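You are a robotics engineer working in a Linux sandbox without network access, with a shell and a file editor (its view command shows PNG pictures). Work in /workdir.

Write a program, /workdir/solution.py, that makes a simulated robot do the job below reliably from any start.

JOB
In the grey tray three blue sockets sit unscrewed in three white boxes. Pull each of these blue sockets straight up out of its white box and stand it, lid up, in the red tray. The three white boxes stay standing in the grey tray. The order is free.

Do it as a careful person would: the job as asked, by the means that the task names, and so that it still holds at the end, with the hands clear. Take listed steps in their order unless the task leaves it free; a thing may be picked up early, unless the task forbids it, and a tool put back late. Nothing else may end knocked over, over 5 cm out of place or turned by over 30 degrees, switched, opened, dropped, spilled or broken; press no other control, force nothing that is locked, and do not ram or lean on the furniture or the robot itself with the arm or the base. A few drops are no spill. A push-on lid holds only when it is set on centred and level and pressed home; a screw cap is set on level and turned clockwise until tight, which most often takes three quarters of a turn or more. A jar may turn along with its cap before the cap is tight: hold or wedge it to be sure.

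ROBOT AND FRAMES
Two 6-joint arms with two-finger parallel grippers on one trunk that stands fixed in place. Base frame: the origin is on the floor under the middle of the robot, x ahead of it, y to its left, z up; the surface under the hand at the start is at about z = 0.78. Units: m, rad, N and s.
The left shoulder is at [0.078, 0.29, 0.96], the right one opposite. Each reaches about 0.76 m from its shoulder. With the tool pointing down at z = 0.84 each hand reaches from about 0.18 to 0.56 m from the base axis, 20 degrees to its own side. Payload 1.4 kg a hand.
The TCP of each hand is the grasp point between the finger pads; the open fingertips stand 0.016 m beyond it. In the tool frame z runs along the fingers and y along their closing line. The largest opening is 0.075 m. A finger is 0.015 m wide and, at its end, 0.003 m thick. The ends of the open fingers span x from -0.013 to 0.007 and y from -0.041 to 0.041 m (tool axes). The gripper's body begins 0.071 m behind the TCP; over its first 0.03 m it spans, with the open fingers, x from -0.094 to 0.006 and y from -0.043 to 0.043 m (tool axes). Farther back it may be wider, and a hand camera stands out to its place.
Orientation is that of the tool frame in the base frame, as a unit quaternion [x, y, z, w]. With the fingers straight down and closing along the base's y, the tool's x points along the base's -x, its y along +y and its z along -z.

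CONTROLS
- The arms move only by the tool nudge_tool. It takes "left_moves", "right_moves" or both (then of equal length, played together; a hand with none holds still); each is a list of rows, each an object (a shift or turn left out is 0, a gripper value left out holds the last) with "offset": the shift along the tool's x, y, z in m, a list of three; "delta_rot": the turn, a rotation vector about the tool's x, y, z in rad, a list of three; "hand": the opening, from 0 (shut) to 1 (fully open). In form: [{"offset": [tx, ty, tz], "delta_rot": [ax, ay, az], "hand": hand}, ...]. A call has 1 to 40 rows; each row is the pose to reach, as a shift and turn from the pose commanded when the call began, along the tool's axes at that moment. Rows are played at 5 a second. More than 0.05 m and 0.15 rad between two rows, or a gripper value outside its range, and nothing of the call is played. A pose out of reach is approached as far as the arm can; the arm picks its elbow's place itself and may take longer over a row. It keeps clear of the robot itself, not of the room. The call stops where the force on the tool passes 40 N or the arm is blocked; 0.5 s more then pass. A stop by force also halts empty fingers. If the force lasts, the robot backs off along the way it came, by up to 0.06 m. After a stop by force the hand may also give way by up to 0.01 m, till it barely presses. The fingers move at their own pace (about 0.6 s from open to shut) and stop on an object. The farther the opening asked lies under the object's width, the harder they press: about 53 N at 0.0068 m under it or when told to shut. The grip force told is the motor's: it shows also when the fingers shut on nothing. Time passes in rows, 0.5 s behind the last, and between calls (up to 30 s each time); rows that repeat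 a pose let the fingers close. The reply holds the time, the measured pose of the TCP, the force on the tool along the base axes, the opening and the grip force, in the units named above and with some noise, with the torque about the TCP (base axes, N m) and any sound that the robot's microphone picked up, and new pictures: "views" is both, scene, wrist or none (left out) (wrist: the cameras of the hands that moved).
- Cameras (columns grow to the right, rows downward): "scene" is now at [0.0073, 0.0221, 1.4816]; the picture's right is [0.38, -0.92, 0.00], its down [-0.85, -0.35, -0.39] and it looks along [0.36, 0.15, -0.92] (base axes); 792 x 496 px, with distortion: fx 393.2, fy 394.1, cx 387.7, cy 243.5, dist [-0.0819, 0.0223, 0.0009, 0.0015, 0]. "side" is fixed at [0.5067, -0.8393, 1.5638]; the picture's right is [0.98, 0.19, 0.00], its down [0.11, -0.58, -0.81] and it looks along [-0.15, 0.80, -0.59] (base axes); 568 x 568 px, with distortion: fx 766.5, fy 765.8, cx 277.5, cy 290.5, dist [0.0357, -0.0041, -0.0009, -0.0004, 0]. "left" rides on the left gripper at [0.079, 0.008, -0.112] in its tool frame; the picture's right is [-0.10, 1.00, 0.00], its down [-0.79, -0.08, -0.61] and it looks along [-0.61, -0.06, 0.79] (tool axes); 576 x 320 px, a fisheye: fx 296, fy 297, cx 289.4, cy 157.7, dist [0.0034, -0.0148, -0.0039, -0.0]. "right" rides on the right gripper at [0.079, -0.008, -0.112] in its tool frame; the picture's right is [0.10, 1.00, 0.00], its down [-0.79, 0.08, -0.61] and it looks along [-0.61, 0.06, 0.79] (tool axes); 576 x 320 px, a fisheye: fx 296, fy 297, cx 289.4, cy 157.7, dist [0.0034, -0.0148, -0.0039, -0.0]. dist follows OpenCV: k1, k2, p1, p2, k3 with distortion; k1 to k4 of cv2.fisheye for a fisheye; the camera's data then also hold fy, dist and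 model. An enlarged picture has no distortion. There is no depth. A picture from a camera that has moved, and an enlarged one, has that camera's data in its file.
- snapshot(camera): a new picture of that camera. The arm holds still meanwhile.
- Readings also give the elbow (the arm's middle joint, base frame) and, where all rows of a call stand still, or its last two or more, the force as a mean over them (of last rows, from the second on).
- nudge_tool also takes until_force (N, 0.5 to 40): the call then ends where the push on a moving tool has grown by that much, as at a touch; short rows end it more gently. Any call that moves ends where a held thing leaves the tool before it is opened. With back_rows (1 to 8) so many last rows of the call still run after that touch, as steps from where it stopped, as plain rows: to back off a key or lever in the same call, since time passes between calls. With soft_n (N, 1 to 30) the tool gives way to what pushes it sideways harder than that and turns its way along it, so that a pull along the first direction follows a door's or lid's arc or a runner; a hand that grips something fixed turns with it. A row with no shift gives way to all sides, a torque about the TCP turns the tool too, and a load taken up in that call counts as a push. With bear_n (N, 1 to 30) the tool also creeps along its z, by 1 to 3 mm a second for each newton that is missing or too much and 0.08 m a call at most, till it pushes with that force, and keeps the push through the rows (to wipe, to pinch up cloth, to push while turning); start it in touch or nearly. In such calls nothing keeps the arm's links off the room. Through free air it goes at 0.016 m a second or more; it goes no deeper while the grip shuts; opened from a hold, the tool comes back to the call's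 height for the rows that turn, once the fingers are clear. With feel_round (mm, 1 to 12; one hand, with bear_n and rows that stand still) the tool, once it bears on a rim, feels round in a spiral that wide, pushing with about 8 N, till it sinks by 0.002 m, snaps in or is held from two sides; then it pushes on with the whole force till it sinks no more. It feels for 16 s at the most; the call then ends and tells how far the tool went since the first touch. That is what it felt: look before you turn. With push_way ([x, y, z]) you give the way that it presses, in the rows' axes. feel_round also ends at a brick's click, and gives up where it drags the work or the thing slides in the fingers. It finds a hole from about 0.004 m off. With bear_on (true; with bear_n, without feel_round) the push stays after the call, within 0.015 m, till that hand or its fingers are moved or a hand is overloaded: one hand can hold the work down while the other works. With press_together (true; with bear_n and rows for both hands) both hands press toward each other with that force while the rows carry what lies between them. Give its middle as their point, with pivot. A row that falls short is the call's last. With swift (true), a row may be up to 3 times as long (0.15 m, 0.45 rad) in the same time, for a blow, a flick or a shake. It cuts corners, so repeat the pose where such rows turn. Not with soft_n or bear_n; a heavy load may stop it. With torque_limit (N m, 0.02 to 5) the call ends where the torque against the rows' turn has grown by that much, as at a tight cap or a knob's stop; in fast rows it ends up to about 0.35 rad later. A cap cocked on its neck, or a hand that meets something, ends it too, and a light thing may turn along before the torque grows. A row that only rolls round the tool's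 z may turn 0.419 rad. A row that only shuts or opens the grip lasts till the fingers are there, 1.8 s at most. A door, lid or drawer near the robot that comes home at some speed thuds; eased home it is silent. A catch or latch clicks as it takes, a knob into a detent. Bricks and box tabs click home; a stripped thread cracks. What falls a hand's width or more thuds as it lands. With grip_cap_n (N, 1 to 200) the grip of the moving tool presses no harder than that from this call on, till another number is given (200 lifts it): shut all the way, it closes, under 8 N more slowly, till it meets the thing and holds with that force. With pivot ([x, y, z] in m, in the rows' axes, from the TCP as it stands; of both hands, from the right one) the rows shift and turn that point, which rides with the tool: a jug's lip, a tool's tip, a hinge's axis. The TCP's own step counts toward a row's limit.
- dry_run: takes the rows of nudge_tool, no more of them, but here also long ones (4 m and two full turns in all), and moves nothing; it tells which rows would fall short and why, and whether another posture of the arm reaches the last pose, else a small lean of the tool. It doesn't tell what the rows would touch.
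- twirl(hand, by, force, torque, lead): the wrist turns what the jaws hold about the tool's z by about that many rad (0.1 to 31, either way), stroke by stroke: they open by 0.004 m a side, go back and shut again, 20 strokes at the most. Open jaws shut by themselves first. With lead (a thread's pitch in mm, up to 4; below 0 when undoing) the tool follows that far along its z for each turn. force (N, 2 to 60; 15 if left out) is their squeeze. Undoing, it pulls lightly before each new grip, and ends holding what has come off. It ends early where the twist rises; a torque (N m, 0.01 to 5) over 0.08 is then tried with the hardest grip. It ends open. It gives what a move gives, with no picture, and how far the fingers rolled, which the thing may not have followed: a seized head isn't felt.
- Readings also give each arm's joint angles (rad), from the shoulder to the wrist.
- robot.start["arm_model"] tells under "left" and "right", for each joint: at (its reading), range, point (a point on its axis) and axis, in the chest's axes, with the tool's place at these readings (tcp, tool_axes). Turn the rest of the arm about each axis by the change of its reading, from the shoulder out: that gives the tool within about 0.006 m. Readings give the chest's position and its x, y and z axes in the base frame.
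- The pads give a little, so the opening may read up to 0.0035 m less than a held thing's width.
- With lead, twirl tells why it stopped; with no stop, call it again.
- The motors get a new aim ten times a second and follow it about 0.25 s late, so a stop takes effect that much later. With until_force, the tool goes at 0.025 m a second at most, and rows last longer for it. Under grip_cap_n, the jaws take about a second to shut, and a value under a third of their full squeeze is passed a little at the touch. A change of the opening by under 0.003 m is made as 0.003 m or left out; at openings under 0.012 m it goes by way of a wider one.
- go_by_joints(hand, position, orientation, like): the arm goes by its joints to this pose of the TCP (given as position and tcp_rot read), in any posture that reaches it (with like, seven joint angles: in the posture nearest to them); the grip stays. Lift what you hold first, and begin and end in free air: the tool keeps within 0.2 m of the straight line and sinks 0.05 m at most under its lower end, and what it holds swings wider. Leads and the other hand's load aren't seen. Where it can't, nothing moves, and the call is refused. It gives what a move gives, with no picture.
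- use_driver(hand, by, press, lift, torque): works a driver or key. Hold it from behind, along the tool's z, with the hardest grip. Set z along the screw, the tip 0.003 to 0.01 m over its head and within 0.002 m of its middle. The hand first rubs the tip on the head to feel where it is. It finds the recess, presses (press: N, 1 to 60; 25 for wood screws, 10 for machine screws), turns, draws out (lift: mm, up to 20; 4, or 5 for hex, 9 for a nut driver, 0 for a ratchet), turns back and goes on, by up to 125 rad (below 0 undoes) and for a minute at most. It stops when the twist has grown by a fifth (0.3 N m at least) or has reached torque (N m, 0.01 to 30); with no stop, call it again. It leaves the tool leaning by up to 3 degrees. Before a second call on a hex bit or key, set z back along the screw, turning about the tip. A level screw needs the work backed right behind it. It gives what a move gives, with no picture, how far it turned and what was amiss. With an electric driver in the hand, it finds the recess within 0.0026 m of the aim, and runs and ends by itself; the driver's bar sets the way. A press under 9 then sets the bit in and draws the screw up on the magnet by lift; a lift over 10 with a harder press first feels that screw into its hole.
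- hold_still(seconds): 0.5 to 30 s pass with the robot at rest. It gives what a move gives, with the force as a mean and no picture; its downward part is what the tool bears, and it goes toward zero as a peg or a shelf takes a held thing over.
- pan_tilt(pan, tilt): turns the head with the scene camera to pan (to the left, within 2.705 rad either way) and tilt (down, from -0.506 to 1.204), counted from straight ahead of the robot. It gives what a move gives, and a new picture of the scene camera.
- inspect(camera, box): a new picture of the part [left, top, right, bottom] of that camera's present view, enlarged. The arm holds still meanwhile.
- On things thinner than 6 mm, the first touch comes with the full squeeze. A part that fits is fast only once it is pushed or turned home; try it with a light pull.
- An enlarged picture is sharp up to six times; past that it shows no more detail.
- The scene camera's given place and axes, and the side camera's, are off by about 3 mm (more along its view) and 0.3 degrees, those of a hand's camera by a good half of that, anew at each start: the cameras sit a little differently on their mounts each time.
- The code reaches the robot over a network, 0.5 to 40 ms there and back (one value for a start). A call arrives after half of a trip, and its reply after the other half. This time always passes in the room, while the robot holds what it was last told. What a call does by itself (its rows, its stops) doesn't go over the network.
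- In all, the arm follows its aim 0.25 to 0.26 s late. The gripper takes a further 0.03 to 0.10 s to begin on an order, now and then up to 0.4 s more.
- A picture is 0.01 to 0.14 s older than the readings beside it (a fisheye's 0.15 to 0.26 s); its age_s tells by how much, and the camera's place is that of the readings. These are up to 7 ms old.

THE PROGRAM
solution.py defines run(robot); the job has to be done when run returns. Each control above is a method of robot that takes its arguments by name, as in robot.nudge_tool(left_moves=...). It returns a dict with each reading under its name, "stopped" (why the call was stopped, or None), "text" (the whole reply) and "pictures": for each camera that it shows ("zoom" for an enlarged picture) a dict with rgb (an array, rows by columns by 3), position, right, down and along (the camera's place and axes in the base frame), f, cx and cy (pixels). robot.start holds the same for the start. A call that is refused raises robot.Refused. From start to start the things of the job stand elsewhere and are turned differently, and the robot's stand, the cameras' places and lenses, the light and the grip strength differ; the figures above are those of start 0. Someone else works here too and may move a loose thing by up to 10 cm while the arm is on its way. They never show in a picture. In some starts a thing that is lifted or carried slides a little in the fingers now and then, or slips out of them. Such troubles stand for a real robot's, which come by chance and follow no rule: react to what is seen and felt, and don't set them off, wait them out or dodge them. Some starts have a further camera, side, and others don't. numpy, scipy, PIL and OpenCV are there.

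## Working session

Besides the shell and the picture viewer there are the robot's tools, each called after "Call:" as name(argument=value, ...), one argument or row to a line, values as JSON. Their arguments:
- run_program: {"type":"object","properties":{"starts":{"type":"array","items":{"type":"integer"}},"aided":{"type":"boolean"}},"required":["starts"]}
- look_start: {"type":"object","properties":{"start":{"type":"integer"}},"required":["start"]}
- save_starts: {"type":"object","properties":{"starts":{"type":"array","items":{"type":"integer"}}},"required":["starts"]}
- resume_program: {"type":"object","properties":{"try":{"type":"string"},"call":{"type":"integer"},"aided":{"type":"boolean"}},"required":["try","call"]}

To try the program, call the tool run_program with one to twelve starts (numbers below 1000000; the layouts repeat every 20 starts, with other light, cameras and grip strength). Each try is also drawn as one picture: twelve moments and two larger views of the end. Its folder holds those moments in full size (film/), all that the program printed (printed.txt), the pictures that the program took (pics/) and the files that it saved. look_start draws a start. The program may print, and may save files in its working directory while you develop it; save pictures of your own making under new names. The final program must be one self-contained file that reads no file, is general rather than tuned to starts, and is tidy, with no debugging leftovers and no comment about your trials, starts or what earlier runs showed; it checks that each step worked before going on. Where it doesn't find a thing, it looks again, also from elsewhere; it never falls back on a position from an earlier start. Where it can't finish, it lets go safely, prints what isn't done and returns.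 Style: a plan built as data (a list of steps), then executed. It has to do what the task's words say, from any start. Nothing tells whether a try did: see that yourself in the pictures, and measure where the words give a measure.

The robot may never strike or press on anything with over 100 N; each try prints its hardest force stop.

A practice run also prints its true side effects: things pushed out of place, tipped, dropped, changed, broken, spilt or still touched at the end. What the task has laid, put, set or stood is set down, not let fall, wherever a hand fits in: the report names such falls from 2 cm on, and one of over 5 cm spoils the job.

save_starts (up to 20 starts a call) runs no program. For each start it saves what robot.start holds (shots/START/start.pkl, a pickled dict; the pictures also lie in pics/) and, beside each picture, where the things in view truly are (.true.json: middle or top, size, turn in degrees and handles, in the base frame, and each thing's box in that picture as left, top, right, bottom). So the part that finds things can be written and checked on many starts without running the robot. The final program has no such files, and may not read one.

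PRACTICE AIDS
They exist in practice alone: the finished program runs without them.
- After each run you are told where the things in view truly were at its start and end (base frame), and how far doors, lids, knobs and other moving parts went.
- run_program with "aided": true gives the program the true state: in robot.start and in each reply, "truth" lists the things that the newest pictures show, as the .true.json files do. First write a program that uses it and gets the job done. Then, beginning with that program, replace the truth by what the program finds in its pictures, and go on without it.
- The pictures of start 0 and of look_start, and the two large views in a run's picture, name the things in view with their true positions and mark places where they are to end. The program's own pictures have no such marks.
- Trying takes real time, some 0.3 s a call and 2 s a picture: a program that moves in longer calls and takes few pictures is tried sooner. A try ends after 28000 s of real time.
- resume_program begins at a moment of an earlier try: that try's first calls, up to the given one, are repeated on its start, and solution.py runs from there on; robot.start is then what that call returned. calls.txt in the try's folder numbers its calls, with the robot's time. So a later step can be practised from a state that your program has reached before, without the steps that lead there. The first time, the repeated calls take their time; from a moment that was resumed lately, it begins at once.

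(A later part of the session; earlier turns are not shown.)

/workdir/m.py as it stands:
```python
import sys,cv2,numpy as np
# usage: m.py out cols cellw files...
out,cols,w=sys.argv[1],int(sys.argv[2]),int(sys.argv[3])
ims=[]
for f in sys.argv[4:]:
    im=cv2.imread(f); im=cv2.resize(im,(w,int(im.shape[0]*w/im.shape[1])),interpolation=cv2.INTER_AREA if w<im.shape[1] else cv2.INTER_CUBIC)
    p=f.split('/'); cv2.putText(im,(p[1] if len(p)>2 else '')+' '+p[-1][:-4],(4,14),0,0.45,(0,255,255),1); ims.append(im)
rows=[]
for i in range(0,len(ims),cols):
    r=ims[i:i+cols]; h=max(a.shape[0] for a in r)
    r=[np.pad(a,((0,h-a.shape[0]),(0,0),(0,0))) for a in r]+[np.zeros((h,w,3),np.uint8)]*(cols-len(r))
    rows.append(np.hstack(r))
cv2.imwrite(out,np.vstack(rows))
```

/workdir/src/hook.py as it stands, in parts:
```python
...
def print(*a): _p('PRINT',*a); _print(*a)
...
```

Call:
run_program(
  starts=[62,63,66,67,69,70,74,77],
)

```text
start 62: the program ran to its end; ended at 143 s after 104 calls; force stops 0; side effects: none; picture: runs/011_start62/film.png
truly, at the start (base frame, m): lidded socket middle [0.439, 0.094, 0.819], turned -90.0 degrees; red reject tray top [0.318, 0.041, 0.783], turned 93.0 degrees; lidded socket middle [0.516, 0.013, 0.819], turned -90.0 degrees; lidded socket middle [0.516, 0.167, 0.819], turned -90.0 degrees; red reject tray middle [0.318, 0.041, 0.795], turned 93.0 degrees; socket lid middle [0.437, 0.094, 0.836], turned to -0.0 degrees (shut 0.0, open 115.0); socket lid middle [0.514, 0.167, 0.836], turned to -0.0 degrees (shut 0.0, open 115.0); socket box middle [0.438, 0.09, 0.804], turned -90.0 degrees; socket lid middle [0.514, 0.013, 0.836], turned to -0.0 degrees (shut 0.0, open 115.0); socket box middle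 [0.515, 0.165, 0.804], turned -90.0 degrees; socket box middle [0.515, 0.015, 0.804], turned -90.0 degrees; grey parts tray middle [0.48, 0.09, 0.787], turned -90.0 degrees; cross-head screwdriver middle [0.57, 0.434, 0.792], turned -96.0 degrees; parts scale tare button middle [0.539, -0.32, 0.799], slid to -0.0 (shut 0.0, open 0.002); gasket carton front flap middle [0.678, 0.373, 0.858], turned to 8.0 degrees (shut -90.0, open 8.0); gasket carton right flap middle [0.715, 0.301, 0.855], turned to 0.0 degrees (shut -90.0, open 0.0)
truly, at the end (base frame, m): lidded socket middle [0.346, -0.006, 0.801], turned -87.0 degrees; red reject tray top [0.318, 0.041, 0.783], turned 93.0 degrees; lidded socket middle [0.339, 0.091, 0.801], turned -87.0 degrees; lidded socket middle [0.302, 0.04, 0.801], turned -115.0 degrees; socket lid middle [0.337, 0.091, 0.818], turned to -0.0 degrees (shut 0.0, open 115.0); parts scale tare button middle [0.539, -0.32, 0.799], slid to -0.0 (shut 0.0, open 0.002); socket lid middle [0.3, 0.041, 0.818], turned to -0.0 degrees (shut 0.0, open 115.0); socket box middle [0.515, 0.165, 0.804], turned -90.0 degrees; cross-head screwdriver middle [0.57, 0.434, 0.792], turned -96.0 degrees; socket box middle [0.438, 0.09, 0.804], turned -90.0 degrees; red reject tray middle [0.318, 0.041, 0.795], turned 93.0 degrees; socket lid middle [0.344, -0.006, 0.818], turned to -0.0 degrees (shut 0.0, open 115.0); grey parts tray middle [0.48, 0.09, 0.787], turned -90.0 degrees; parts scale middle [0.625, -0.265, 0.789], turned -90.0 degrees; bin for finished sockets middle [0.63, -0.455, 0.842], turned -90.0 degrees; gasket carton front flap middle [0.678, 0.373, 0.858], turned to 8.0 degrees (shut -90.0, open 8.0)
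truly, parts that move: socket lid turns from 0 (shut) to 115 (open) degrees: -0 at the start, -0 to -0 on the way, -0 at the end; socket lid turns from 0 (shut) to 115 (open) degrees: -0 at the start, -0 to -0 on the way, -0 at the end; socket lid turns from 0 (shut) to 115 (open) degrees: -0 at the start, -0 to -0 on the way, -0 at the end; parts scale tare button slides from 0 (shut) to 2 (open) mm: -0 at the start, -0 to -0 on the way, -0 at the end; gasket carton front flap turns from -90 (shut) to 8 (open) degrees: 8 at the start, 8 to 8 on the way, 8 at the end; gasket carton right flap turns from -90 (shut) to 0 (open) degrees: 0 at the start, 0 to 0 on the way, 0 at the end; socket lid turns from 0 (shut) to 115 (open) degrees: -0 at the start, -0 to -0 on the way, -0 at the end; socket lid turns from 0 (shut) to 115 (open) degrees: -0 at the start, -0 to -0 on the way, -0 at the end
3 of 3 sockets stand in the red tray.

start 63: the program ran to its end; ended at 152 s after 113 calls; force stops 0; side effects: none; picture: runs/011_start63/film.png
truly, at the start (base frame, m): lidded socket middle [0.439, -0.006, 0.819], turned -90.0 degrees; red reject tray top [0.303, -0.047, 0.783], turned -73.0 degrees; lidded socket middle [0.516, -0.087, 0.819], turned -90.0 degrees; lidded socket middle [0.516, 0.067, 0.819], turned -90.0 degrees; red reject tray middle [0.303, -0.047, 0.795], turned -73.0 degrees; socket lid middle [0.437, -0.006, 0.836], turned to -0.0 degrees (shut 0.0, open 115.0); socket box middle [0.438, -0.01, 0.804], turned -90.0 degrees; socket lid middle [0.514, -0.087, 0.836], turned to -0.0 degrees (shut 0.0, open 115.0); socket lid middle [0.514, 0.067, 0.836], turned to -0.0 degrees (shut 0.0, open 115.0); socket box middle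 [0.515, -0.085, 0.804], turned -90.0 degrees; socket box middle [0.515, 0.065, 0.804], turned -90.0 degrees; grey parts tray middle [0.48, -0.01, 0.787], turned -90.0 degrees; cross-head screwdriver middle [0.57, 0.334, 0.792], turned -96.0 degrees; parts scale tare button middle [0.539, -0.42, 0.799], slid to -0.0 (shut 0.0, open 0.002); gasket carton front flap middle [0.678, 0.273, 0.858], turned to 8.0 degrees (shut -90.0, open 8.0); gasket carton right flap middle [0.715, 0.201, 0.855], turned to 0.0 degrees (shut -90.0, open 0.0)
truly, at the end (base frame, m): lidded socket middle [0.34, -0.087, 0.801], turned -72.0 degrees; red reject tray top [0.303, -0.047, 0.783], turned -73.0 degrees; lidded socket middle [0.288, -0.053, 0.801], turned -41.0 degrees; lidded socket middle [0.311, 0.007, 0.801], turned -73.0 degrees; socket lid middle [0.338, -0.088, 0.818], turned to -0.0 degrees (shut 0.0, open 115.0); socket lid middle [0.287, -0.055, 0.818], turned to -0.0 degrees (shut 0.0, open 115.0); parts scale tare button middle [0.539, -0.42, 0.799], slid to -0.0 (shut 0.0, open 0.002); red reject tray middle [0.303, -0.047, 0.795], turned -73.0 degrees; cross-head screwdriver middle [0.57, 0.334, 0.792], turned -96.0 degrees; socket lid middle [0.309, 0.006, 0.818], turned to -0.0 degrees (shut 0.0, open 115.0); socket box middle [0.515, -0.085, 0.804], turned -90.0 degrees; parts scale middle [0.625, -0.365, 0.789], turned -90.0 degrees; socket box middle [0.438, -0.01, 0.804], turned -90.0 degrees; socket box middle [0.515, 0.065, 0.804], turned -90.0 degrees; socket lid middle [0.601, 0.462, 0.805], turned to -0.0 degrees (shut 0.0, open 115.0); lidded socket middle [0.599, 0.479, 0.805], turned -105.0 degrees
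truly, parts that move: socket lid turns from 0 (shut) to 115 (open) degrees: -0 at the start, -0 to -0 on the way, -0 at the end; socket lid turns from 0 (shut) to 115 (open) degrees: -0 at the start, -0 to -0 on the way, -0 at the end; socket lid turns from 0 (shut) to 115 (open) degrees: -0 at the start, -0 to -0 on the way, -0 at the end; parts scale tare button slides from 0 (shut) to 2 (open) mm: -0 at the start, -0 to -0 on the way, -0 at the end; gasket carton front flap turns from -90 (shut) to 8 (open) degrees: 8 at the start, 8 to 8 on the way, 8 at the end; gasket carton right flap turns from -90 (shut) to 0 (open) degrees: 0 at the start, 0 to 0 on the way, 0 at the end; socket lid turns from 0 (shut) to 115 (open) degrees: -0 at the start, -0 to -0 on the way, -0 at the end; socket lid turns from 0 (shut) to 115 (open) degrees: -0 at the start, -0 to -0 on the way, -0 at the end
3 of 3 sockets stand in the red tray.

start 66: the program ran to its end; ended at 147 s after 108 calls; force stops 0; side effects: none; picture: runs/011_start66/film.png
truly, at the start (base frame, m): lidded socket middle [0.439, 0.044, 0.819], turned -90.0 degrees; red reject tray top [0.314, 0.116, 0.783], turned 86.0 degrees; lidded socket middle [0.516, -0.037, 0.819], turned -90.0 degrees; lidded socket middle [0.516, 0.117, 0.819], turned -90.0 degrees; socket lid middle [0.437, 0.044, 0.836], turned to -0.0 degrees (shut 0.0, open 115.0); red reject tray middle [0.314, 0.116, 0.795], turned 86.0 degrees; socket box middle [0.438, 0.04, 0.804], turned -90.0 degrees; socket lid middle [0.514, -0.037, 0.836], turned to -0.0 degrees (shut 0.0, open 115.0); socket lid middle [0.514, 0.117, 0.836], turned to -0.0 degrees (shut 0.0, open 115.0); socket box middle [0.515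, -0.035, 0.804], turned -90.0 degrees; socket box middle [0.515, 0.115, 0.804], turned -90.0 degrees; grey parts tray middle [0.48, 0.04, 0.787], turned -90.0 degrees; cross-head screwdriver middle [0.57, 0.384, 0.792], turned -96.0 degrees; gasket carton front flap middle [0.678, 0.323, 0.858], turned to 8.0 degrees (shut -90.0, open 8.0); gasket carton right flap middle [0.715, 0.251, 0.855], turned to 0.0 degrees (shut -90.0, open 0.0); parts scale tare button middle [0.539, -0.37, 0.799], slid to -0.0 (shut 0.0, open 0.002)
truly, at the end (base frame, m): lidded socket middle [0.341, 0.164, 0.801], turned -95.0 degrees; red reject tray top [0.314, 0.116, 0.783], turned 86.0 degrees; lidded socket middle [0.333, 0.064, 0.801], turned -94.0 degrees; lidded socket middle [0.298, 0.118, 0.801], turned -130.0 degrees; socket lid middle [0.339, 0.164, 0.818], turned to -0.0 degrees (shut 0.0, open 115.0); socket lid middle [0.297, 0.12, 0.818], turned to -0.0 degrees (shut 0.0, open 115.0); red reject tray middle [0.314, 0.116, 0.795], turned 86.0 degrees; socket lid middle [0.331, 0.065, 0.818], turned to -0.0 degrees (shut 0.0, open 115.0); parts scale tare button middle [0.539, -0.37, 0.799], slid to -0.0 (shut 0.0, open 0.002); cross-head screwdriver middle [0.57, 0.384, 0.792], turned -96.0 degrees; socket box middle [0.515, 0.115, 0.804], turned -90.0 degrees; socket box middle [0.438, 0.041, 0.804], turned -90.0 degrees; grey parts tray middle [0.48, 0.04, 0.787], turned -90.0 degrees; parts scale middle [0.625, -0.315, 0.789], turned -90.0 degrees; socket lid middle [0.601, 0.512, 0.805], turned to -0.0 degrees (shut 0.0, open 115.0); gasket carton front flap middle [0.678, 0.323, 0.858], turned to 8.0 degrees (shut -90.0, open 8.0)
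truly, parts that move: socket lid turns from 0 (shut) to 115 (open) degrees: -0 at the start, -0 to -0 on the way, -0 at the end; socket lid turns from 0 (shut) to 115 (open) degrees: -0 at the start, -0 to -0 on the way, -0 at the end; socket lid turns from 0 (shut) to 115 (open) degrees: -0 at the start, -0 to -0 on the way, -0 at the end; gasket carton front flap turns from -90 (shut) to 8 (open) degrees: 8 at the start, 8 to 8 on the way, 8 at the end; gasket carton right flap turns from -90 (shut) to 0 (open) degrees: 0 at the start, 0 to 0 on the way, 0 at the end; parts scale tare button slides from 0 (shut) to 2 (open) mm: -0 at the start, -0 to -0 on the way, -0 at the end; socket lid turns from 0 (shut) to 115 (open) degrees: -0 at the start, -0 to -0 on the way, -0 at the end; socket lid turns from 0 (shut) to 115 (open) degrees: -0 at the start, -0 to -0 on the way, -0 at the end
3 of 3 sockets stand in the red tray.

start 67: the program ran to its end; ended at 152 s after 105 calls; force stops 0; side effects: none; picture: runs/011_start67/film.png
truly, at the start (base frame, m): lidded socket middle [0.489, 0.044, 0.819], turned -90.0 degrees; red reject tray top [0.328, 0.024, 0.783], turned -88.0 degrees; lidded socket middle [0.566, -0.037, 0.819], turned -90.0 degrees; lidded socket middle [0.566, 0.117, 0.819], turned -90.0 degrees; red reject tray middle [0.328, 0.024, 0.795], turned -88.0 degrees; socket lid middle [0.487, 0.044, 0.836], turned to -0.0 degrees (shut 0.0, open 115.0); socket box middle [0.488, 0.04, 0.804], turned -90.0 degrees; socket lid middle [0.564, 0.117, 0.836], turned to -0.0 degrees (shut 0.0, open 115.0); socket lid middle [0.564, -0.037, 0.836], turned to -0.0 degrees (shut 0.0, open 115.0); grey parts tray middle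 [0.53, 0.04, 0.787], turned -90.0 degrees; socket box middle [0.565, 0.115, 0.804], turned -90.0 degrees; socket box middle [0.565, -0.035, 0.804], turned -90.0 degrees; cross-head screwdriver middle [0.62, 0.384, 0.792], turned -96.0 degrees; parts scale tare button middle [0.589, -0.37, 0.799], slid to -0.0 (shut 0.0, open 0.002); parts scale middle [0.675, -0.315, 0.789], turned -90.0 degrees
truly, at the end (base frame, m): lidded socket middle [0.353, -0.025, 0.801], turned -89.0 degrees; red reject tray top [0.328, 0.024, 0.783], turned -88.0 degrees; lidded socket middle [0.35, 0.072, 0.801], turned -89.0 degrees; lidded socket middle [0.31, 0.023, 0.802], turned -120.0 degrees; socket lid middle [0.348, 0.072, 0.818], turned to -0.0 degrees (shut 0.0, open 115.0); socket lid middle [0.309, 0.024, 0.819], turned to -0.0 degrees (shut 0.0, open 115.0); parts scale tare button middle [0.589, -0.37, 0.799], slid to -0.0 (shut 0.0, open 0.002); socket lid middle [0.351, -0.025, 0.818], turned to -0.0 degrees (shut 0.0, open 115.0); red reject tray middle [0.328, 0.024, 0.795], turned -88.0 degrees; cross-head screwdriver middle [0.62, 0.384, 0.792], turned -96.0 degrees; socket box middle [0.565, 0.115, 0.804], turned -90.0 degrees; socket box middle [0.488, 0.041, 0.804], turned -90.0 degrees; grey parts tray middle [0.53, 0.04, 0.787], turned -90.0 degrees; parts scale middle [0.675, -0.315, 0.789], turned -90.0 degrees; socket box middle [0.565, -0.035, 0.804], turned -90.0 degrees; socket lid middle [0.651, 0.512, 0.805], turned to -0.0 degrees (shut 0.0, open 115.0)
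truly, parts that move: socket lid turns from 0 (shut) to 115 (open) degrees: -0 at the start, -0 to -0 on the way, -0 at the end; socket lid turns from 0 (shut) to 115 (open) degrees: -0 at the start, -0 to -0 on the way, -0 at the end; socket lid turns from 0 (shut) to 115 (open) degrees: -0 at the start, -0 to -0 on the way, -0 at the end; parts scale tare button slides from 0 (shut) to 2 (open) mm: -0 at the start, -0 to -0 on the way, -0 at the end; socket lid turns from 0 (shut) to 115 (open) degrees: -0 at the start, -0 to -0 on the way, -0 at the end; gasket carton right flap turns from -90 (shut) to 0 (open) degrees: 0 at the start, 0 to 0 on the way, 0 at the end; gasket carton front flap turns from -90 (shut) to 8 (open) degrees: 8 at the start, 8 to 8 on the way, 8 at the end; socket lid turns from 0 (shut) to 115 (open) degrees: -0 at the start, -0 to -0 on the way, -0 at the end
3 of 3 sockets stand in the red tray.

start 69: the program ran to its end; ended at 157 s after 113 calls; force stops 0; side effects: none; picture: runs/011_start69/film.png
truly, at the start (base frame, m): lidded socket middle [0.489, -0.006, 0.819], turned -90.0 degrees; red reject tray top [0.355, 0.03, 0.783], turned -77.0 degrees; lidded socket middle [0.566, -0.087, 0.819], turned -90.0 degrees; lidded socket middle [0.566, 0.067, 0.819], turned -90.0 degrees; red reject tray middle [0.355, 0.03, 0.795], turned -77.0 degrees; socket lid middle [0.487, -0.006, 0.836], turned to -0.0 degrees (shut 0.0, open 115.0); socket box middle [0.488, -0.01, 0.804], turned -90.0 degrees; socket lid middle [0.564, 0.067, 0.836], turned to -0.0 degrees (shut 0.0, open 115.0); socket lid middle [0.564, -0.087, 0.836], turned to -0.0 degrees (shut 0.0, open 115.0); socket box middle [0.565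, 0.065, 0.804], turned -90.0 degrees; socket box middle [0.565, -0.085, 0.804], turned -90.0 degrees; grey parts tray middle [0.53, -0.01, 0.787], turned -90.0 degrees; cross-head screwdriver middle [0.62, 0.334, 0.792], turned -96.0 degrees; parts scale tare button middle [0.589, -0.42, 0.799], slid to -0.0 (shut 0.0, open 0.002)
truly, at the end (base frame, m): lidded socket middle [0.39, -0.011, 0.801], turned -76.0 degrees; red reject tray top [0.355, 0.03, 0.783], turned -77.0 degrees; lidded socket middle [0.339, 0.025, 0.801], turned -47.0 degrees; lidded socket middle [0.368, 0.083, 0.801], turned -78.0 degrees; socket lid middle [0.366, 0.082, 0.818], turned to -0.0 degrees (shut 0.0, open 115.0); socket lid middle [0.337, 0.023, 0.818], turned to -0.0 degrees (shut 0.0, open 115.0); socket lid middle [0.388, -0.011, 0.818], turned to -0.0 degrees (shut 0.0, open 115.0); red reject tray middle [0.355, 0.03, 0.795], turned -77.0 degrees; parts scale tare button middle [0.589, -0.42, 0.799], slid to -0.0 (shut 0.0, open 0.002); cross-head screwdriver middle [0.62, 0.334, 0.792], turned -96.0 degrees; socket box middle [0.565, -0.085, 0.804], turned -90.0 degrees; socket box middle [0.488, -0.01, 0.804], turned -90.0 degrees; socket box middle [0.565, 0.065, 0.804], turned -90.0 degrees; parts scale middle [0.675, -0.365, 0.789], turned -90.0 degrees; grey parts tray middle [0.53, -0.01, 0.787], turned -90.0 degrees; socket lid middle [0.651, 0.462, 0.805], turned to -0.0 degrees (shut 0.0, open 115.0)
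truly, parts that move: socket lid turns from 0 (shut) to 115 (open) degrees: -0 at the start, -0 to -0 on the way, -0 at the end; socket lid turns from 0 (shut) to 115 (open) degrees: -0 at the start, -0 to -0 on the way, -0 at the end; socket lid turns from 0 (shut) to 115 (open) degrees: -0 at the start, -0 to -0 on the way, -0 at the end; parts scale tare button slides from 0 (shut) to 2 (open) mm: -0 at the start, -0 to -0 on the way, -0 at the end; socket lid turns from 0 (shut) to 115 (open) degrees: -0 at the start, -0 to -0 on the way, -0 at the end; gasket carton right flap turns from -90 (shut) to 0 (open) degrees: 0 at the start, 0 to 0 on the way, 0 at the end; gasket carton front flap turns from -90 (shut) to 8 (open) degrees: 8 at the start, 8 to 8 on the way, 8 at the end; socket lid turns from 0 (shut) to 115 (open) degrees: -0 at the start, -0 to -0 on the way, -0 at the end
3 of 3 sockets stand in the red tray.

start 70: the program ran to its end; ended at 153 s after 109 calls; force stops 0; side effects: none; picture: runs/011_start70/film.png
truly, at the start (base frame, m): lidded socket middle [0.439, 0.044, 0.819], turned -90.0 degrees; red reject tray top [0.308, 0.015, 0.783], turned 102.0 degrees; lidded socket middle [0.516, -0.037, 0.819], turned -90.0 degrees; lidded socket middle [0.516, 0.117, 0.819], turned -90.0 degrees; socket lid middle [0.437, 0.044, 0.836], turned to -0.0 degrees (shut 0.0, open 115.0); red reject tray middle [0.308, 0.015, 0.795], turned 102.0 degrees; socket box middle [0.438, 0.04, 0.804], turned -90.0 degrees; socket lid middle [0.514, 0.117, 0.836], turned to -0.0 degrees (shut 0.0, open 115.0); socket box middle [0.515, 0.115, 0.804], turned -90.0 degrees; grey parts tray middle [0.48, 0.04, 0.787], turned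 -90.0 degrees; socket lid middle [0.514, -0.037, 0.836], turned to -0.0 degrees (shut 0.0, open 115.0); socket box middle [0.515, -0.035, 0.804], turned -90.0 degrees; cross-head screwdriver middle [0.57, 0.384, 0.792], turned -96.0 degrees; gasket carton front flap middle [0.678, 0.323, 0.858], turned to 8.0 degrees (shut -90.0, open 8.0); gasket carton right flap middle [0.715, 0.251, 0.855], turned to 0.0 degrees (shut -90.0, open 0.0)
truly, at the end (base frame, m): lidded socket middle [0.342, -0.028, 0.801], turned -167.0 degrees; red reject tray top [0.308, 0.015, 0.783], turned 102.0 degrees; lidded socket middle [0.322, 0.066, 0.801], turned -77.0 degrees; lidded socket middle [0.293, 0.009, 0.803], turned -107.0 degrees; socket lid middle [0.32, 0.065, 0.818], turned to -0.0 degrees (shut 0.0, open 115.0); parts scale tare button middle [0.539, -0.37, 0.799], slid to -0.0 (shut 0.0, open 0.002); cross-head screwdriver middle [0.57, 0.384, 0.792], turned -96.0 degrees; socket lid middle [0.29, 0.01, 0.819], turned to -0.0 degrees (shut 0.0, open 115.0); socket box middle [0.515, 0.115, 0.804], turned -90.0 degrees; red reject tray middle [0.308, 0.015, 0.795], turned 102.0 degrees; socket lid middle [0.341, -0.026, 0.818], turned to -0.0 degrees (shut 0.0, open 115.0); socket box middle [0.438, 0.041, 0.804], turned -90.0 degrees; parts scale middle [0.625, -0.315, 0.789], turned -90.0 degrees; grey parts tray middle [0.48, 0.04, 0.787], turned -90.0 degrees; gasket carton front flap middle [0.678, 0.323, 0.858], turned to 8.0 degrees (shut -90.0, open 8.0); socket lid middle [0.601, 0.512, 0.805], turned to -0.0 degrees (shut 0.0, open 115.0)
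truly, parts that move: socket lid turns from 0 (shut) to 115 (open) degrees: -0 at the start, -0 to -0 on the way, -0 at the end; socket lid turns from 0 (shut) to 115 (open) degrees: -0 at the start, -0 to -0 on the way, -0 at the end; socket lid turns from 0 (shut) to 115 (open) degrees: -0 at the start, -0 to -0 on the way, -0 at the end; gasket carton front flap turns from -90 (shut) to 8 (open) degrees: 8 at the start, 8 to 8 on the way, 8 at the end; gasket carton right flap turns from -90 (shut) to 0 (open) degrees: 0 at the start, 0 to 0 on the way, 0 at the end; socket lid turns from 0 (shut) to 115 (open) degrees: -0 at the start, -0 to -0 on the way, -0 at the end; parts scale tare button slides from 0 (shut) to 2 (open) mm: -0 at the start, -0 to -0 on the way, -0 at the end; socket lid turns from 0 (shut) to 115 (open) degrees: -0 at the start, -0 to -0 on the way, -0 at the end
3 of 3 sockets stand in the red tray.

start 74: the program ran to its end; ended at 160 s after 108 calls; force stops 0; side effects: none; picture: runs/011_start74/film.png
truly, at the start (base frame, m): lidded socket middle [0.539, 0.044, 0.819], turned -90.0 degrees; red reject tray top [0.398, -0.09, 0.783], turned -106.0 degrees; lidded socket middle [0.616, -0.037, 0.819], turned -90.0 degrees; lidded socket middle [0.616, 0.117, 0.819], turned -90.0 degrees; red reject tray middle [0.398, -0.09, 0.795], turned -106.0 degrees; socket lid middle [0.537, 0.044, 0.836], turned to -0.0 degrees (shut 0.0, open 115.0); socket box middle [0.538, 0.04, 0.804], turned -90.0 degrees; socket lid middle [0.614, 0.117, 0.836], turned to -0.0 degrees (shut 0.0, open 115.0); grey parts tray middle [0.58, 0.04, 0.787], turned -90.0 degrees; socket box middle [0.615, 0.115, 0.804],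 turned -90.0 degrees; socket lid middle [0.614, -0.037, 0.836], turned to -0.0 degrees (shut 0.0, open 115.0); socket box middle [0.615, -0.035, 0.804], turned -90.0 degrees; cross-head screwdriver middle [0.67, 0.384, 0.792], turned -96.0 degrees
truly, at the end (base frame, m): lidded socket middle [0.434, -0.05, 0.801], turned -106.0 degrees; red reject tray top [0.398, -0.09, 0.783], turned -106.0 degrees; lidded socket middle [0.407, -0.144, 0.801], turned -105.0 degrees; lidded socket middle [0.382, -0.085, 0.801], turned -140.0 degrees; socket lid middle [0.405, -0.143, 0.818], turned to -0.0 degrees (shut 0.0, open 115.0); socket lid middle [0.381, -0.083, 0.818], turned to -0.0 degrees (shut 0.0, open 115.0); red reject tray middle [0.398, -0.09, 0.795], turned -106.0 degrees; socket lid middle [0.432, -0.049, 0.818], turned to -0.0 degrees (shut 0.0, open 115.0); parts scale tare button middle [0.639, -0.37, 0.799], slid to -0.0 (shut 0.0, open 0.002); cross-head screwdriver middle [0.67, 0.384, 0.792], turned -96.0 degrees; socket box middle [0.538, 0.041, 0.804], turned -90.0 degrees; socket box middle [0.615, 0.115, 0.804], turned -90.0 degrees
truly, parts that move: socket lid turns from 0 (shut) to 115 (open) degrees: -0 at the start, -0 to -0 on the way, -0 at the end; socket lid turns from 0 (shut) to 115 (open) degrees: -0 at the start, -0 to -0 on the way, -0 at the end; socket lid turns from 0 (shut) to 115 (open) degrees: -0 at the start, -0 to -0 on the way, -0 at the end; parts scale tare button slides from 0 (shut) to 2 (open) mm: -0 at the start, -0 to -0 on the way, -0 at the end; gasket carton right flap turns from -90 (shut) to 0 (open) degrees: 0 at the start, 0 to 0 on the way, 0 at the end; gasket carton front flap turns from -90 (shut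) to 8 (open) degrees: 8 at the start, 8 to 8 on the way, 8 at the end; socket lid turns from 0 (shut) to 115 (open) degrees: -0 at the start, -0 to -0 on the way, -0 at the end; socket lid turns from 0 (shut) to 115 (open) degrees: -0 at the start, -0 to -0 on the way, -0 at the end
3 of 3 sockets stand in the red tray.

start 77: the program ran to its end; ended at 154 s after 109 calls; force stops 0; side effects: none; picture: runs/011_start77/film.png
truly, at the start (base frame, m): lidded socket middle [0.439, -0.006, 0.819], turned -90.0 degrees; red reject tray top [0.289, 0.085, 0.783], turned -79.0 degrees; lidded socket middle [0.516, -0.087, 0.819], turned -90.0 degrees; lidded socket middle [0.516, 0.067, 0.819], turned -90.0 degrees; red reject tray middle [0.289, 0.085, 0.795], turned -79.0 degrees; socket lid middle [0.437, -0.006, 0.836], turned to -0.0 degrees (shut 0.0, open 115.0); socket box middle [0.438, -0.01, 0.804], turned -90.0 degrees; socket lid middle [0.514, -0.087, 0.836], turned to -0.0 degrees (shut 0.0, open 115.0); socket lid middle [0.514, 0.067, 0.836], turned to -0.0 degrees (shut 0.0, open 115.0); socket box middle [0.515, -0.085, 0.804], turned -90.0 degrees; grey parts tray middle [0.48, -0.01, 0.787], turned -90.0 degrees; socket box middle [0.515, 0.065, 0.804], turned -90.0 degrees; cross-head screwdriver middle [0.57, 0.334, 0.792], turned -96.0 degrees; parts scale tare button middle [0.539, -0.42, 0.799], slid to -0.0 (shut 0.0, open 0.002); gasket carton front flap middle [0.678, 0.273, 0.858], turned to 8.0 degrees (shut -90.0, open 8.0); parts scale middle [0.625, -0.365, 0.789], turned -90.0 degrees
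truly, at the end (base frame, m): lidded socket middle [0.321, 0.04, 0.801], turned -79.0 degrees; red reject tray top [0.289, 0.085, 0.783], turned -79.0 degrees; lidded socket middle [0.274, 0.08, 0.801], turned -47.0 degrees; lidded socket middle [0.303, 0.137, 0.801], turned -79.0 degrees; socket lid middle [0.301, 0.137, 0.818], turned to -0.0 degrees (shut 0.0, open 115.0); socket lid middle [0.273, 0.079, 0.818], turned to -0.0 degrees (shut 0.0, open 115.0); red reject tray middle [0.289, 0.085, 0.795], turned -79.0 degrees; parts scale tare button middle [0.539, -0.42, 0.799], slid to -0.0 (shut 0.0, open 0.002); cross-head screwdriver middle [0.57, 0.334, 0.792], turned -96.0 degrees; socket lid middle [0.319, 0.04, 0.818], turned to -0.0 degrees (shut 0.0, open 115.0); socket lid middle [0.601, 0.462, 0.805], turned to -0.0 degrees (shut 0.0, open 115.0); lidded socket middle [0.599, 0.479, 0.805], turned -105.0 degrees; socket with one screw standing middle [0.6, 0.495, 0.805], turned -100.0 degrees; socket box middle [0.515, -0.085, 0.804], turned -90.0 degrees; parts scale middle [0.625, -0.365, 0.789], turned -90.0 degrees; socket box middle [0.515, 0.065, 0.804], turned -90.0 degrees
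truly, parts that move: socket lid turns from 0 (shut) to 115 (open) degrees: -0 at the start, -0 to -0 on the way, -0 at the end; socket lid turns from 0 (shut) to 115 (open) degrees: -0 at the start, -0 to -0 on the way, -0 at the end; socket lid turns from 0 (shut) to 115 (open) degrees: -0 at the start, -0 to -0 on the way, -0 at the end; parts scale tare button slides from 0 (shut) to 2 (open) mm: -0 at the start, -0 to -0 on the way, -0 at the end; gasket carton front flap turns from -90 (shut) to 8 (open) degrees: 8 at the start, 8 to 8 on the way, 8 at the end; socket lid turns from 0 (shut) to 115 (open) degrees: -0 at the start, -0 to -0 on the way, -0 at the end; gasket carton right flap turns from -90 (shut) to 0 (open) degrees: 0 at the start, 0 to 0 on the way, 0 at the end; socket lid turns from 0 (shut) to 115 (open) degrees: -0 at the start, -0 to -0 on the way, -0 at the end
3 of 3 sockets stand in the red tray.
```

```bash
cd /workdir && for s in 62 63 66 67 69 70 74 77; do echo == $s; grep -E "MISS|PRINT S|\!\!.*nudge" runs/011_start$s/trace.txt | cut -c1-120 | tr '\n' ' '; echo; done; tail -32 runs/011_start70/trace.txt | cut -c1-170
```

```text
== 62
  MISS [0.2 0.3 1.0 -0.1 -0.0 -0.2]   MISS [-0.4 -0.5 0.6 0.3 0.1 0.0]   MISS [0.4 -0.2 0.3 0.0 0.3 0.2] 
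== 63
  MISS [-0.9 -0.5 0.0 0.1 0.0 -0.2]   MISS [0.5 0.1 0.7 0.2 0.1 -0.1]   MISS [0.1 -0.7 -0.4 0.1 0.1 0.0] 
== 66
  MISS [-0.1 0.2 1.2 0.1 -0.1 -0.2]   MISS [-0.4 -0.0 1.6 -0.0 -0.1 -0.0]   MISS [0.1 0.2 0.2 -0.1 0.0 -0.0] 
== 67
  MISS [0.0 -0.8 0.3 0.0 0.2 -0.3]   MISS [-0.4 -1.0 1.1 0.2 -0.1 -0.3]   MISS [-0.4 -0.4 1.2 -1.4 3.4 -0.2] 
== 69
  MISS [1.0 0.4 0.7 0.1 -0.1 -0.1]   MISS [0.2 -0.5 1.2 0.4 0.4 -0.2]   MISS [-0.2 -1.0 0.2 0.1 0.1 -0.2] 
== 70
  MISS [-0.1 -0.2 2.3 0.7 -1.7 -0.2]   MISS [-0.1 -0.7 -0.4 -0.2 -0.1 0.1]   MISS [1.1 -0.8 0.2 -3.6 -3.1 -0.3] 
== 74
  MISS [-0.4 -0.1 0.7 0.1 -0.1 -0.1]   MISS [-2.0 0.4 0.7 -0.4 -0.1 0.0]   MISS [-0.5 0.7 -0.2 -0.1 -0.2 -0.2] 
== 77
  MISS [0.5 -0.3 0.8 -0.0 -0.1 -0.2]   MISS [-0.3 -0.7 0.4 0.1 0.2 -0.3]   MISS [0.7 -0.2 0.1 0.1 0.1 -0.1] 
  fingers 0 0.043 54.6 fr [[0.0 -0.0 -4.0 1.0 2.0 1.0] [8.0 15.0 6.0 4.0 7.0 6.0]]
PULL call 86 
  glide 87 l [1.1 -0.6 3.1 -0.1 -0.2 0.1]
  trim x 1 [-0.0 0.2 -1.5 0.1 0.0 -0.2]
  see_socket 89 [0.93 0.77 0.9 0.74] [0.2 0.5 0.3 -0.2 -0.3 0.1] tip [-2.6 -0.1  6.2]
CARRY call 89 
   !! 90 dry_run None {'every row is in reach': ''}
  glide 91 l [1.4 -1.4 -0.9 -0.2 -0.1 -0.0]
  see_tray 92 0.39 [1.1 -6.6 3.3 -2.0 -0.7 0.0]
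  anchor [1.1 -6.6 3.3 -2.0 -0.7 0.0] E [2.1 12.7 8.3 0.5 3.7 3.5]
  see_socket 93 [0.58 0.45 0.57 0.42] [0.0 0.0 0.1 -0.1 -0.1 0.1] tip [-2.5 -0.1  6.1]
STAND call 93 [-0.3 17.3 -118.9]
  glide 94 l [0.7 0.8 -1.0 0.1 -0.3 -0.0]
  glide 95 l [-0.0 0.0 0.6 -0.4 -0.2 0.1]
  see_tray 96 0.52 [-0.1 -0.8 -0.6 -0.1 -0.2 -0.1]
  see_socket 97 [0.62 0.62 0.62 0.61] [-0.0 -0.0 0.1 -0.0 -0.1 -0.0] tip [-2.5 -0.1  6. ]
  glide 98 l [1.0 -0.7 2.9 -0.2 -0.2 -0.0]
  trim x 1 [-0.2 -0.5 0.4 0.0 0.3 -0.1]
  see_tray 100 0.53 [0.0 -0.7 0.4 -0.1 -0.0 0.0]
  trim x 1 [-0.8 0.4 -1.5 0.6 0.5 -0.1]
  glide 102 l [-1.0 0.9 -1.4 0.3 0.3 -0.1]
RELEASE call 102 
  fingers 0.054 0.054 0.0 fr [[-0.0 -1.0 -4.0 -1.0 2.0 -0.0] [8.0 12.0 7.0 5.0 7.0 5.0]]
  see_socket 104 [0.88 0.83 0.34 0.24] [-0.0 0.2 -2.2 -3.3 -2.8 -0.4] tip [-1.8 -0.5  8.3]
  glide 105 l [-0.5 0.6 -0.1 -0.0 0.0 0.1]
  fingers 0.075 0.075 0.0 fr [[-0.0 -2.0 -3.0 -1.0 2.0 -0.0] [8.0 13.0 7.0 5.0 7.0 5.0]]
  MISS [1.1 -0.8 0.2 -3.6 -3.1 -0.3]
CONFIRM call 106 
  glide 107 l [-1.1 -0.3 1.6 -0.1 -0.3 0.0]
survey tray [308.5 15.6 102.2] waiting [] standing [[-2.0 16.2 -118.7] [47.0 -23.6 -89.8] [-48.8 -23.9 -179.3]]
PRINT 3 of 3 sockets stand in the red tray.
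calls 109 cpu 25 time [152.3]grep: warning: stray \ before !
grep: warning: stray \ before !
grep: warning: stray \ before !
grep: warning: stray \ before !
grep: warning: stray \ before !
grep: warning: stray \ before !
grep: warning: stray \ before !
grep: warning: stray \ before !
grep: warning: stray \ before !
grep: warning: stray \ before !
grep: warning: stray \ before !
grep: warning: stray \ before !
grep: warning: stray \ before !
grep: warning: stray \ before !
grep: warning: stray \ before !
grep: warning: stray \ before !
```

```bash
cd /workdir && ls runs/011_start70/pics/*.png | tail -6; ls runs/011_start67/pics/*.png | tail -6; python replay.py 011_start70 97 100 104 >/dev/null; A=$(ls runs/011_start70/pics/*zoom.png | tail -2 | head -1); B=$(ls runs/011_start67/pics/*zoom.png | tail -1); python m.py d/m1.png 3 600 d/f97.png d/f100.png d/f104.png $(ls runs/011_start70/pics/*zoom.png | tail -1) $(ls runs/011_start67/pics/*zoom.png | tail -2)
```

```text
runs/011_start70/pics/116_left.png
runs/011_start70/pics/117_zoom.png
runs/011_start70/pics/120_left.png
runs/011_start70/pics/125_zoom.png
runs/011_start70/pics/130_scene.png
runs/011_start70/pics/131_zoom.png
runs/011_start67/pics/111_left.png
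runs/011_start67/pics/112_zoom.png
runs/011_start67/pics/114_left.png
runs/011_start67/pics/118_zoom.png
runs/011_start67/pics/123_scene.png
runs/011_start67/pics/124_zoom.png
```

View /workdir/d/m1.png

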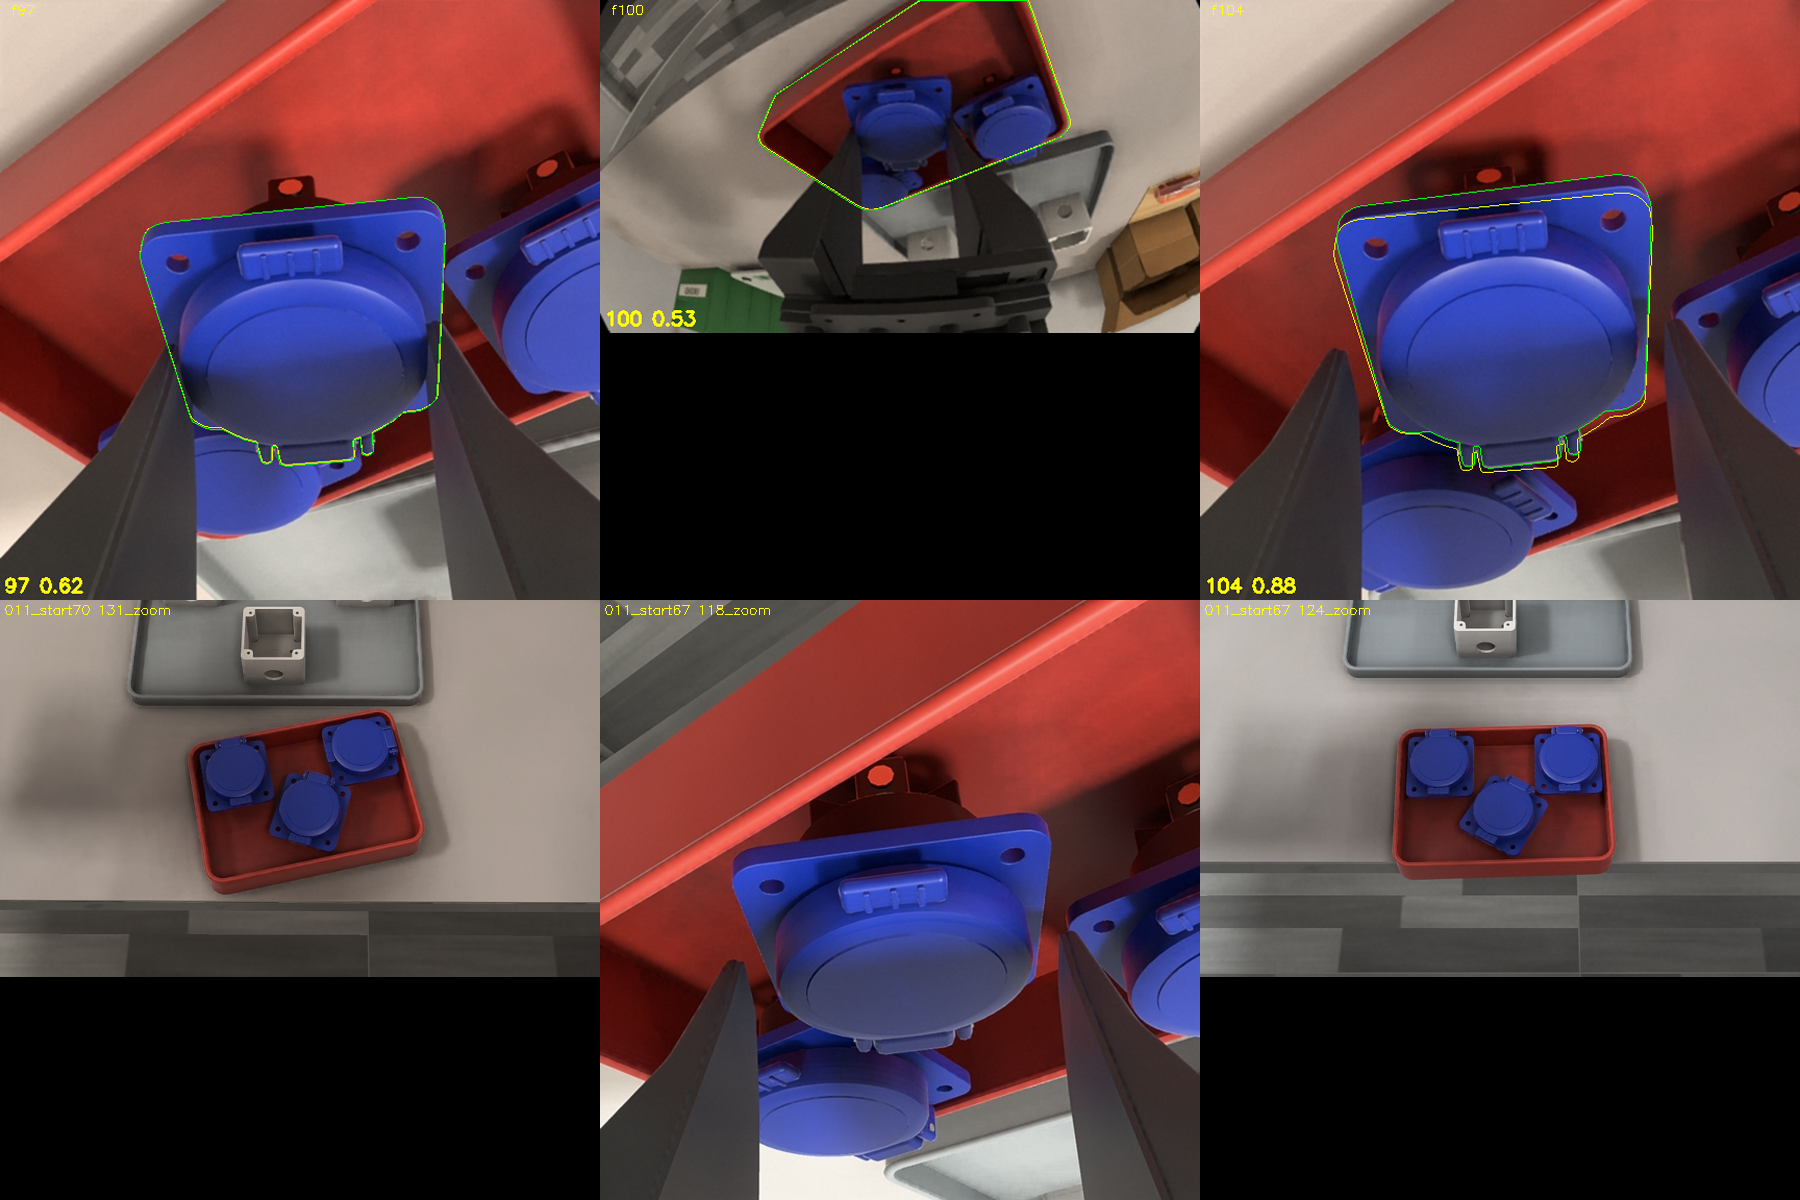

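```bash
cd /workdir && cat > scan.py <<'E'
import sys,re,glob,numpy as np
for f in sorted(sum([glob.glob(f'runs/{a}*/trace.txt') for a in sys.argv[1:]],[])):
    step='';out=[]
    for l in open(f):
        if re.match('[A-Z]{4}',l) and not l.startswith('PRINT'): step=l.split()[0]
        if l.startswith('PRINT') and '3 of 3' not in l or 'Trace' in l or 'REFUSED' in l or ('!!' in l and 'dry_run' not in l): out.append(l.strip()[:150])
        if 'see_socket' in l or 'see_tray' in l:
            g=np.array(re.findall(r'\[([^\]]*)\]',l)[1 if 'see_socket' in l else 0].split(),float)
            lim=(1.5,1.5) if step in('PULL','CARRY','STAND','RELEASE') and 'socket' in l else (12,3) if step in('CARRY','APPROACH') else (3.5,1.5)
            if np.abs(g[:3]).max()>lim[0] or np.abs(g[3:]).max()>lim[1]: out.append(step+' '+l.strip()[:130])
    print(f.split('/')[1],*out,sep='\n    ')
E
python scan.py 010_start4 011
```

```text
010_start45
010_start48
    RELEASE see_socket 35 [0.99 0.84 0.64 0.48] [-0.4 -1.6 -0.3 2.4 -1.0 2.0] tip [-1.6  2.3  2.7]
011_start62
011_start63
    CARRY see_tray 61 0.35 [-9.9 -8.0 1.8 -3.4 0.7 -0.2]
011_start66
011_start67
    RELEASE see_socket 33 [1.1 0.94 1.08 0.85] [0.3 -0.7 -1.8 0.1 0.2 -0.1] tip [-2.4 -0.   6.8]
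    RELEASE see_socket 100 [0.85 0.82 0.4 0.4] [0.7 -0.8 -0.8 -1.6 3.0 -0.1] tip [-2.  -0.5  6.9]
011_start69
    CARRY see_tray 95 0.33 [1.1 12.8 2.8 -0.5 -1.7 0.6]
011_start70
    RELEASE see_socket 104 [0.88 0.83 0.34 0.24] [-0.0 0.2 -2.2 -3.3 -2.8 -0.4] tip [-1.8 -0.5  8.3]
011_start74
    RELEASE see_socket 103 [0.72 0.73 0.05 0.05] [-0.3 0.3 -2.3 -0.2 -0.3 -0.0] tip [ 1.8 -0.1  7.3]
011_start77
    STAND see_tray 62 0.29 [-4.3 -3.8 -1.8 -0.6 0.4 0.1]
```

```bash
cd /workdir && for s in 63 69 77; do echo == $s; grep -E "anchor|see_tray|GRIP" runs/011_start$s/trace.txt | cut -c1-130; done; python replay.py 011_start63 61 >/dev/null; cp d/f61.png d/a.png;  python replay.py 011_start69 95 >/dev/null; python replay.py 011_start77 57 62 >/dev/null 2>&1; python m.py d/m1.png 2 700 d/a.png d/f95.png d/f62.png
```

```text
== 63
  anchor [-5.3 8.5 2.5 2.9 -0.1 -1.5] E [-4.7 -5.7 3.7 2.4 0.1 -2.2]
GRIP call 12 'right' 'tilt' 16 'yaw' 180
  see_tray 25 0.5 [1.0 5.0 0.8 -0.6 -0.6 -0.0]
  anchor [1.0 5.0 0.8 -0.6 -0.6 -0.0] E [-2.8 -11.1 3.6 1.6 0.6 -2.0]
  see_tray 30 0.48 [0.8 -1.5 -0.8 0.1 -0.0 -0.2]
  see_tray 34 0.46 [-0.0 -0.6 -0.4 0.0 0.0 -0.1]
  anchor [-1.2 -10.6 7.9 -1.9 -2.5 0.8] E [-1.2 9.0 7.7 -1.5 2.5 1.4]
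GRIP call 48 'left' 'tilt' 20 'yaw' 180
  see_tray 61 0.35 [-9.9 -8.0 1.8 -3.4 0.7 -0.2]
  anchor [-9.9 -8.0 1.8 -3.4 0.7 -0.2] E [-9.7 10.0 12.9 -4.3 0.9 2.3]
  see_tray 65 0.34 [2.5 -0.1 -1.5 -0.1 0.0 0.2]
  see_tray 68 0.35 [-0.6 -0.1 -0.5 -0.0 0.0 -0.2]
  anchor [-1.9 -6.6 -1.0 0.1 0.1 -0.4] E [-4.5 -4.5 3.4 1.6 0.5 -2.4]
GRIP call 82 'right' 'tilt' 18 'yaw' 180
  see_tray 98 0.37 [1.5 9.5 2.6 0.1 -1.0 0.5]
  anchor [1.5 9.5 2.6 0.1 -1.0 0.5] E [3.0 -10.4 3.2 1.1 1.1 -1.7]
  see_tray 102 0.47 [-1.2 0.2 -0.7 0.1 -0.2 -0.4]
  see_tray 105 0.48 [0.1 0.1 0.1 0.0 -0.1 -0.1]
== 69
  anchor [-5.7 15.6 8.2 4.6 -2.6 -0.5] E [-5.2 -11.1 9.1 4.0 2.6 -2.3]
GRIP call 12 'right' 'tilt' 20 'yaw' 180
  see_tray 27 0.46 [-0.7 6.9 0.5 -0.5 0.0 0.2]
  anchor [-0.7 6.9 0.5 -0.5 0.0 0.2] E [-4.2 -18.6 8.6 3.6 2.5 -1.9]
  see_tray 31 0.46 [1.9 -2.8 -1.1 -0.1 -0.3 0.1]
  see_tray 35 0.45 [-1.0 0.9 0.5 -0.1 -0.1 -0.2]
  anchor [-6.4 -9.3 6.2 -3.7 -1.0 1.9] E [-4.1 6.2 8.5 -2.2 1.0 3.6]
GRIP call 50 'left' 'tilt' 30 'yaw' 180
  see_tray 61 0.32 [-6.4 -3.2 -0.0 -1.6 0.6 0.0]
  anchor [-6.4 -3.2 -0.0 -1.6 0.6 0.0] E [-9.0 5.9 11.5 -3.4 0.1 4.4]
  see_tray 65 0.31 [1.7 1.3 -2.4 0.3 -0.1 -0.0]
  see_tray 68 0.39 [0.3 -0.6 -0.0 -0.0 -0.0 -0.0]
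  anchor [2.1 -10.5 1.7 -0.0 -0.8 -0.1] E [-2.2 -8.2 9.9 3.5 3.3 -2.0]
GRIP call 82 'right' 'tilt' 26 'yaw' 180
  see_tray 95 0.33 [1.1 12.8 2.8 -0.5 -1.7 0.6]
  anchor [1.1 12.8 2.8 -0.5 -1.7 0.6] E [6.0 -18.5 7.2 2.5 4.1 -0.7]
  see_tray 99 0.44 [-0.1 0.6 -0.2 -0.0 -0.5 -0.9]
  see_tray 102 0.48 [-1.3 0.1 -0.1 0.1 0.1 -0.1]
== 77
  anchor [0.1 -4.9 -0.6 3.1 1.8 -2.3] E [2.4 7.8 -0.5 2.3 -1.8 -3.1]
GRIP call 12 'right' 'tilt' 16 'yaw' 180
  see_tray 25 0.49 [-1.3 -0.4 4.6 -0.7 0.3 -0.6]
  anchor [-1.3 -0.4 4.6 -0.7 0.3 -0.6] E [2.6 6.8 4.2 1.5 -2.2 -3.5]
  see_tray 29 0.44 [-1.5 -0.3 -2.6 0.1 -0.0 -0.1]
  see_tray 32 0.46 [-0.3 -0.6 -0.3 0.0 -0.0 -0.2]
  anchor [-0.4 4.6 -8.1 1.9 5.9 0.2] E [5.1 -2.0 -7.7 1.9 -5.9 -0.4]
GRIP call 46 'left' 'tilt' 26 'yaw' 180
  see_tray 58 0.37 [5.4 10.4 1.5 2.3 -1.7 -0.3]
  anchor [5.4 10.4 1.5 2.3 -1.7 -0.3] E [9.6 -8.9 -9.1 3.6 -3.8 -1.4]
  see_tray 62 0.29 [-4.3 -3.8 -1.8 -0.6 0.4 0.1]
  see_tray 65 0.38 [1.5 0.4 0.6 -0.1 0.0 -0.1]
  anchor [2.1 1.0 -4.7 0.0 -0.8 0.3] E [2.0 6.1 -0.9 1.7 -1.4 -3.2]
GRIP call 81 'right' 'tilt' 18 'yaw' 180
  see_tray 93 0.33 [-4.1 -3.6 4.8 1.1 -0.1 -0.3]
  anchor [-4.1 -3.6 4.8 1.1 -0.1 -0.3] E [-2.6 6.7 5.5 2.3 -0.6 -3.7]
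  see_tray 97 0.47 [-0.4 -0.1 -1.6 -0.1 0.1 -0.3]
  see_tray 100 0.49 [-0.2 0.6 1.0 -0.0 0.0 0.2][ WARN:0@0.036] global loadsave.cpp:275 findDecoder imread_('d/f62.png'): can't open/read file: check file path/integrity
Traceback (most recent call last):
  File "/workdir/m.py", line 6, in <module>
    im=cv2.imread(f); im=cv2.resize(im,(w,int(im.shape[0]*w/im.shape[1])),interpolation=cv2.INTER_AREA if w<im.shape[1] else cv2.INTER_CUBIC)
                                              ^^^^^^^^
AttributeError: 'NoneType' object has no attribute 'shape'
```

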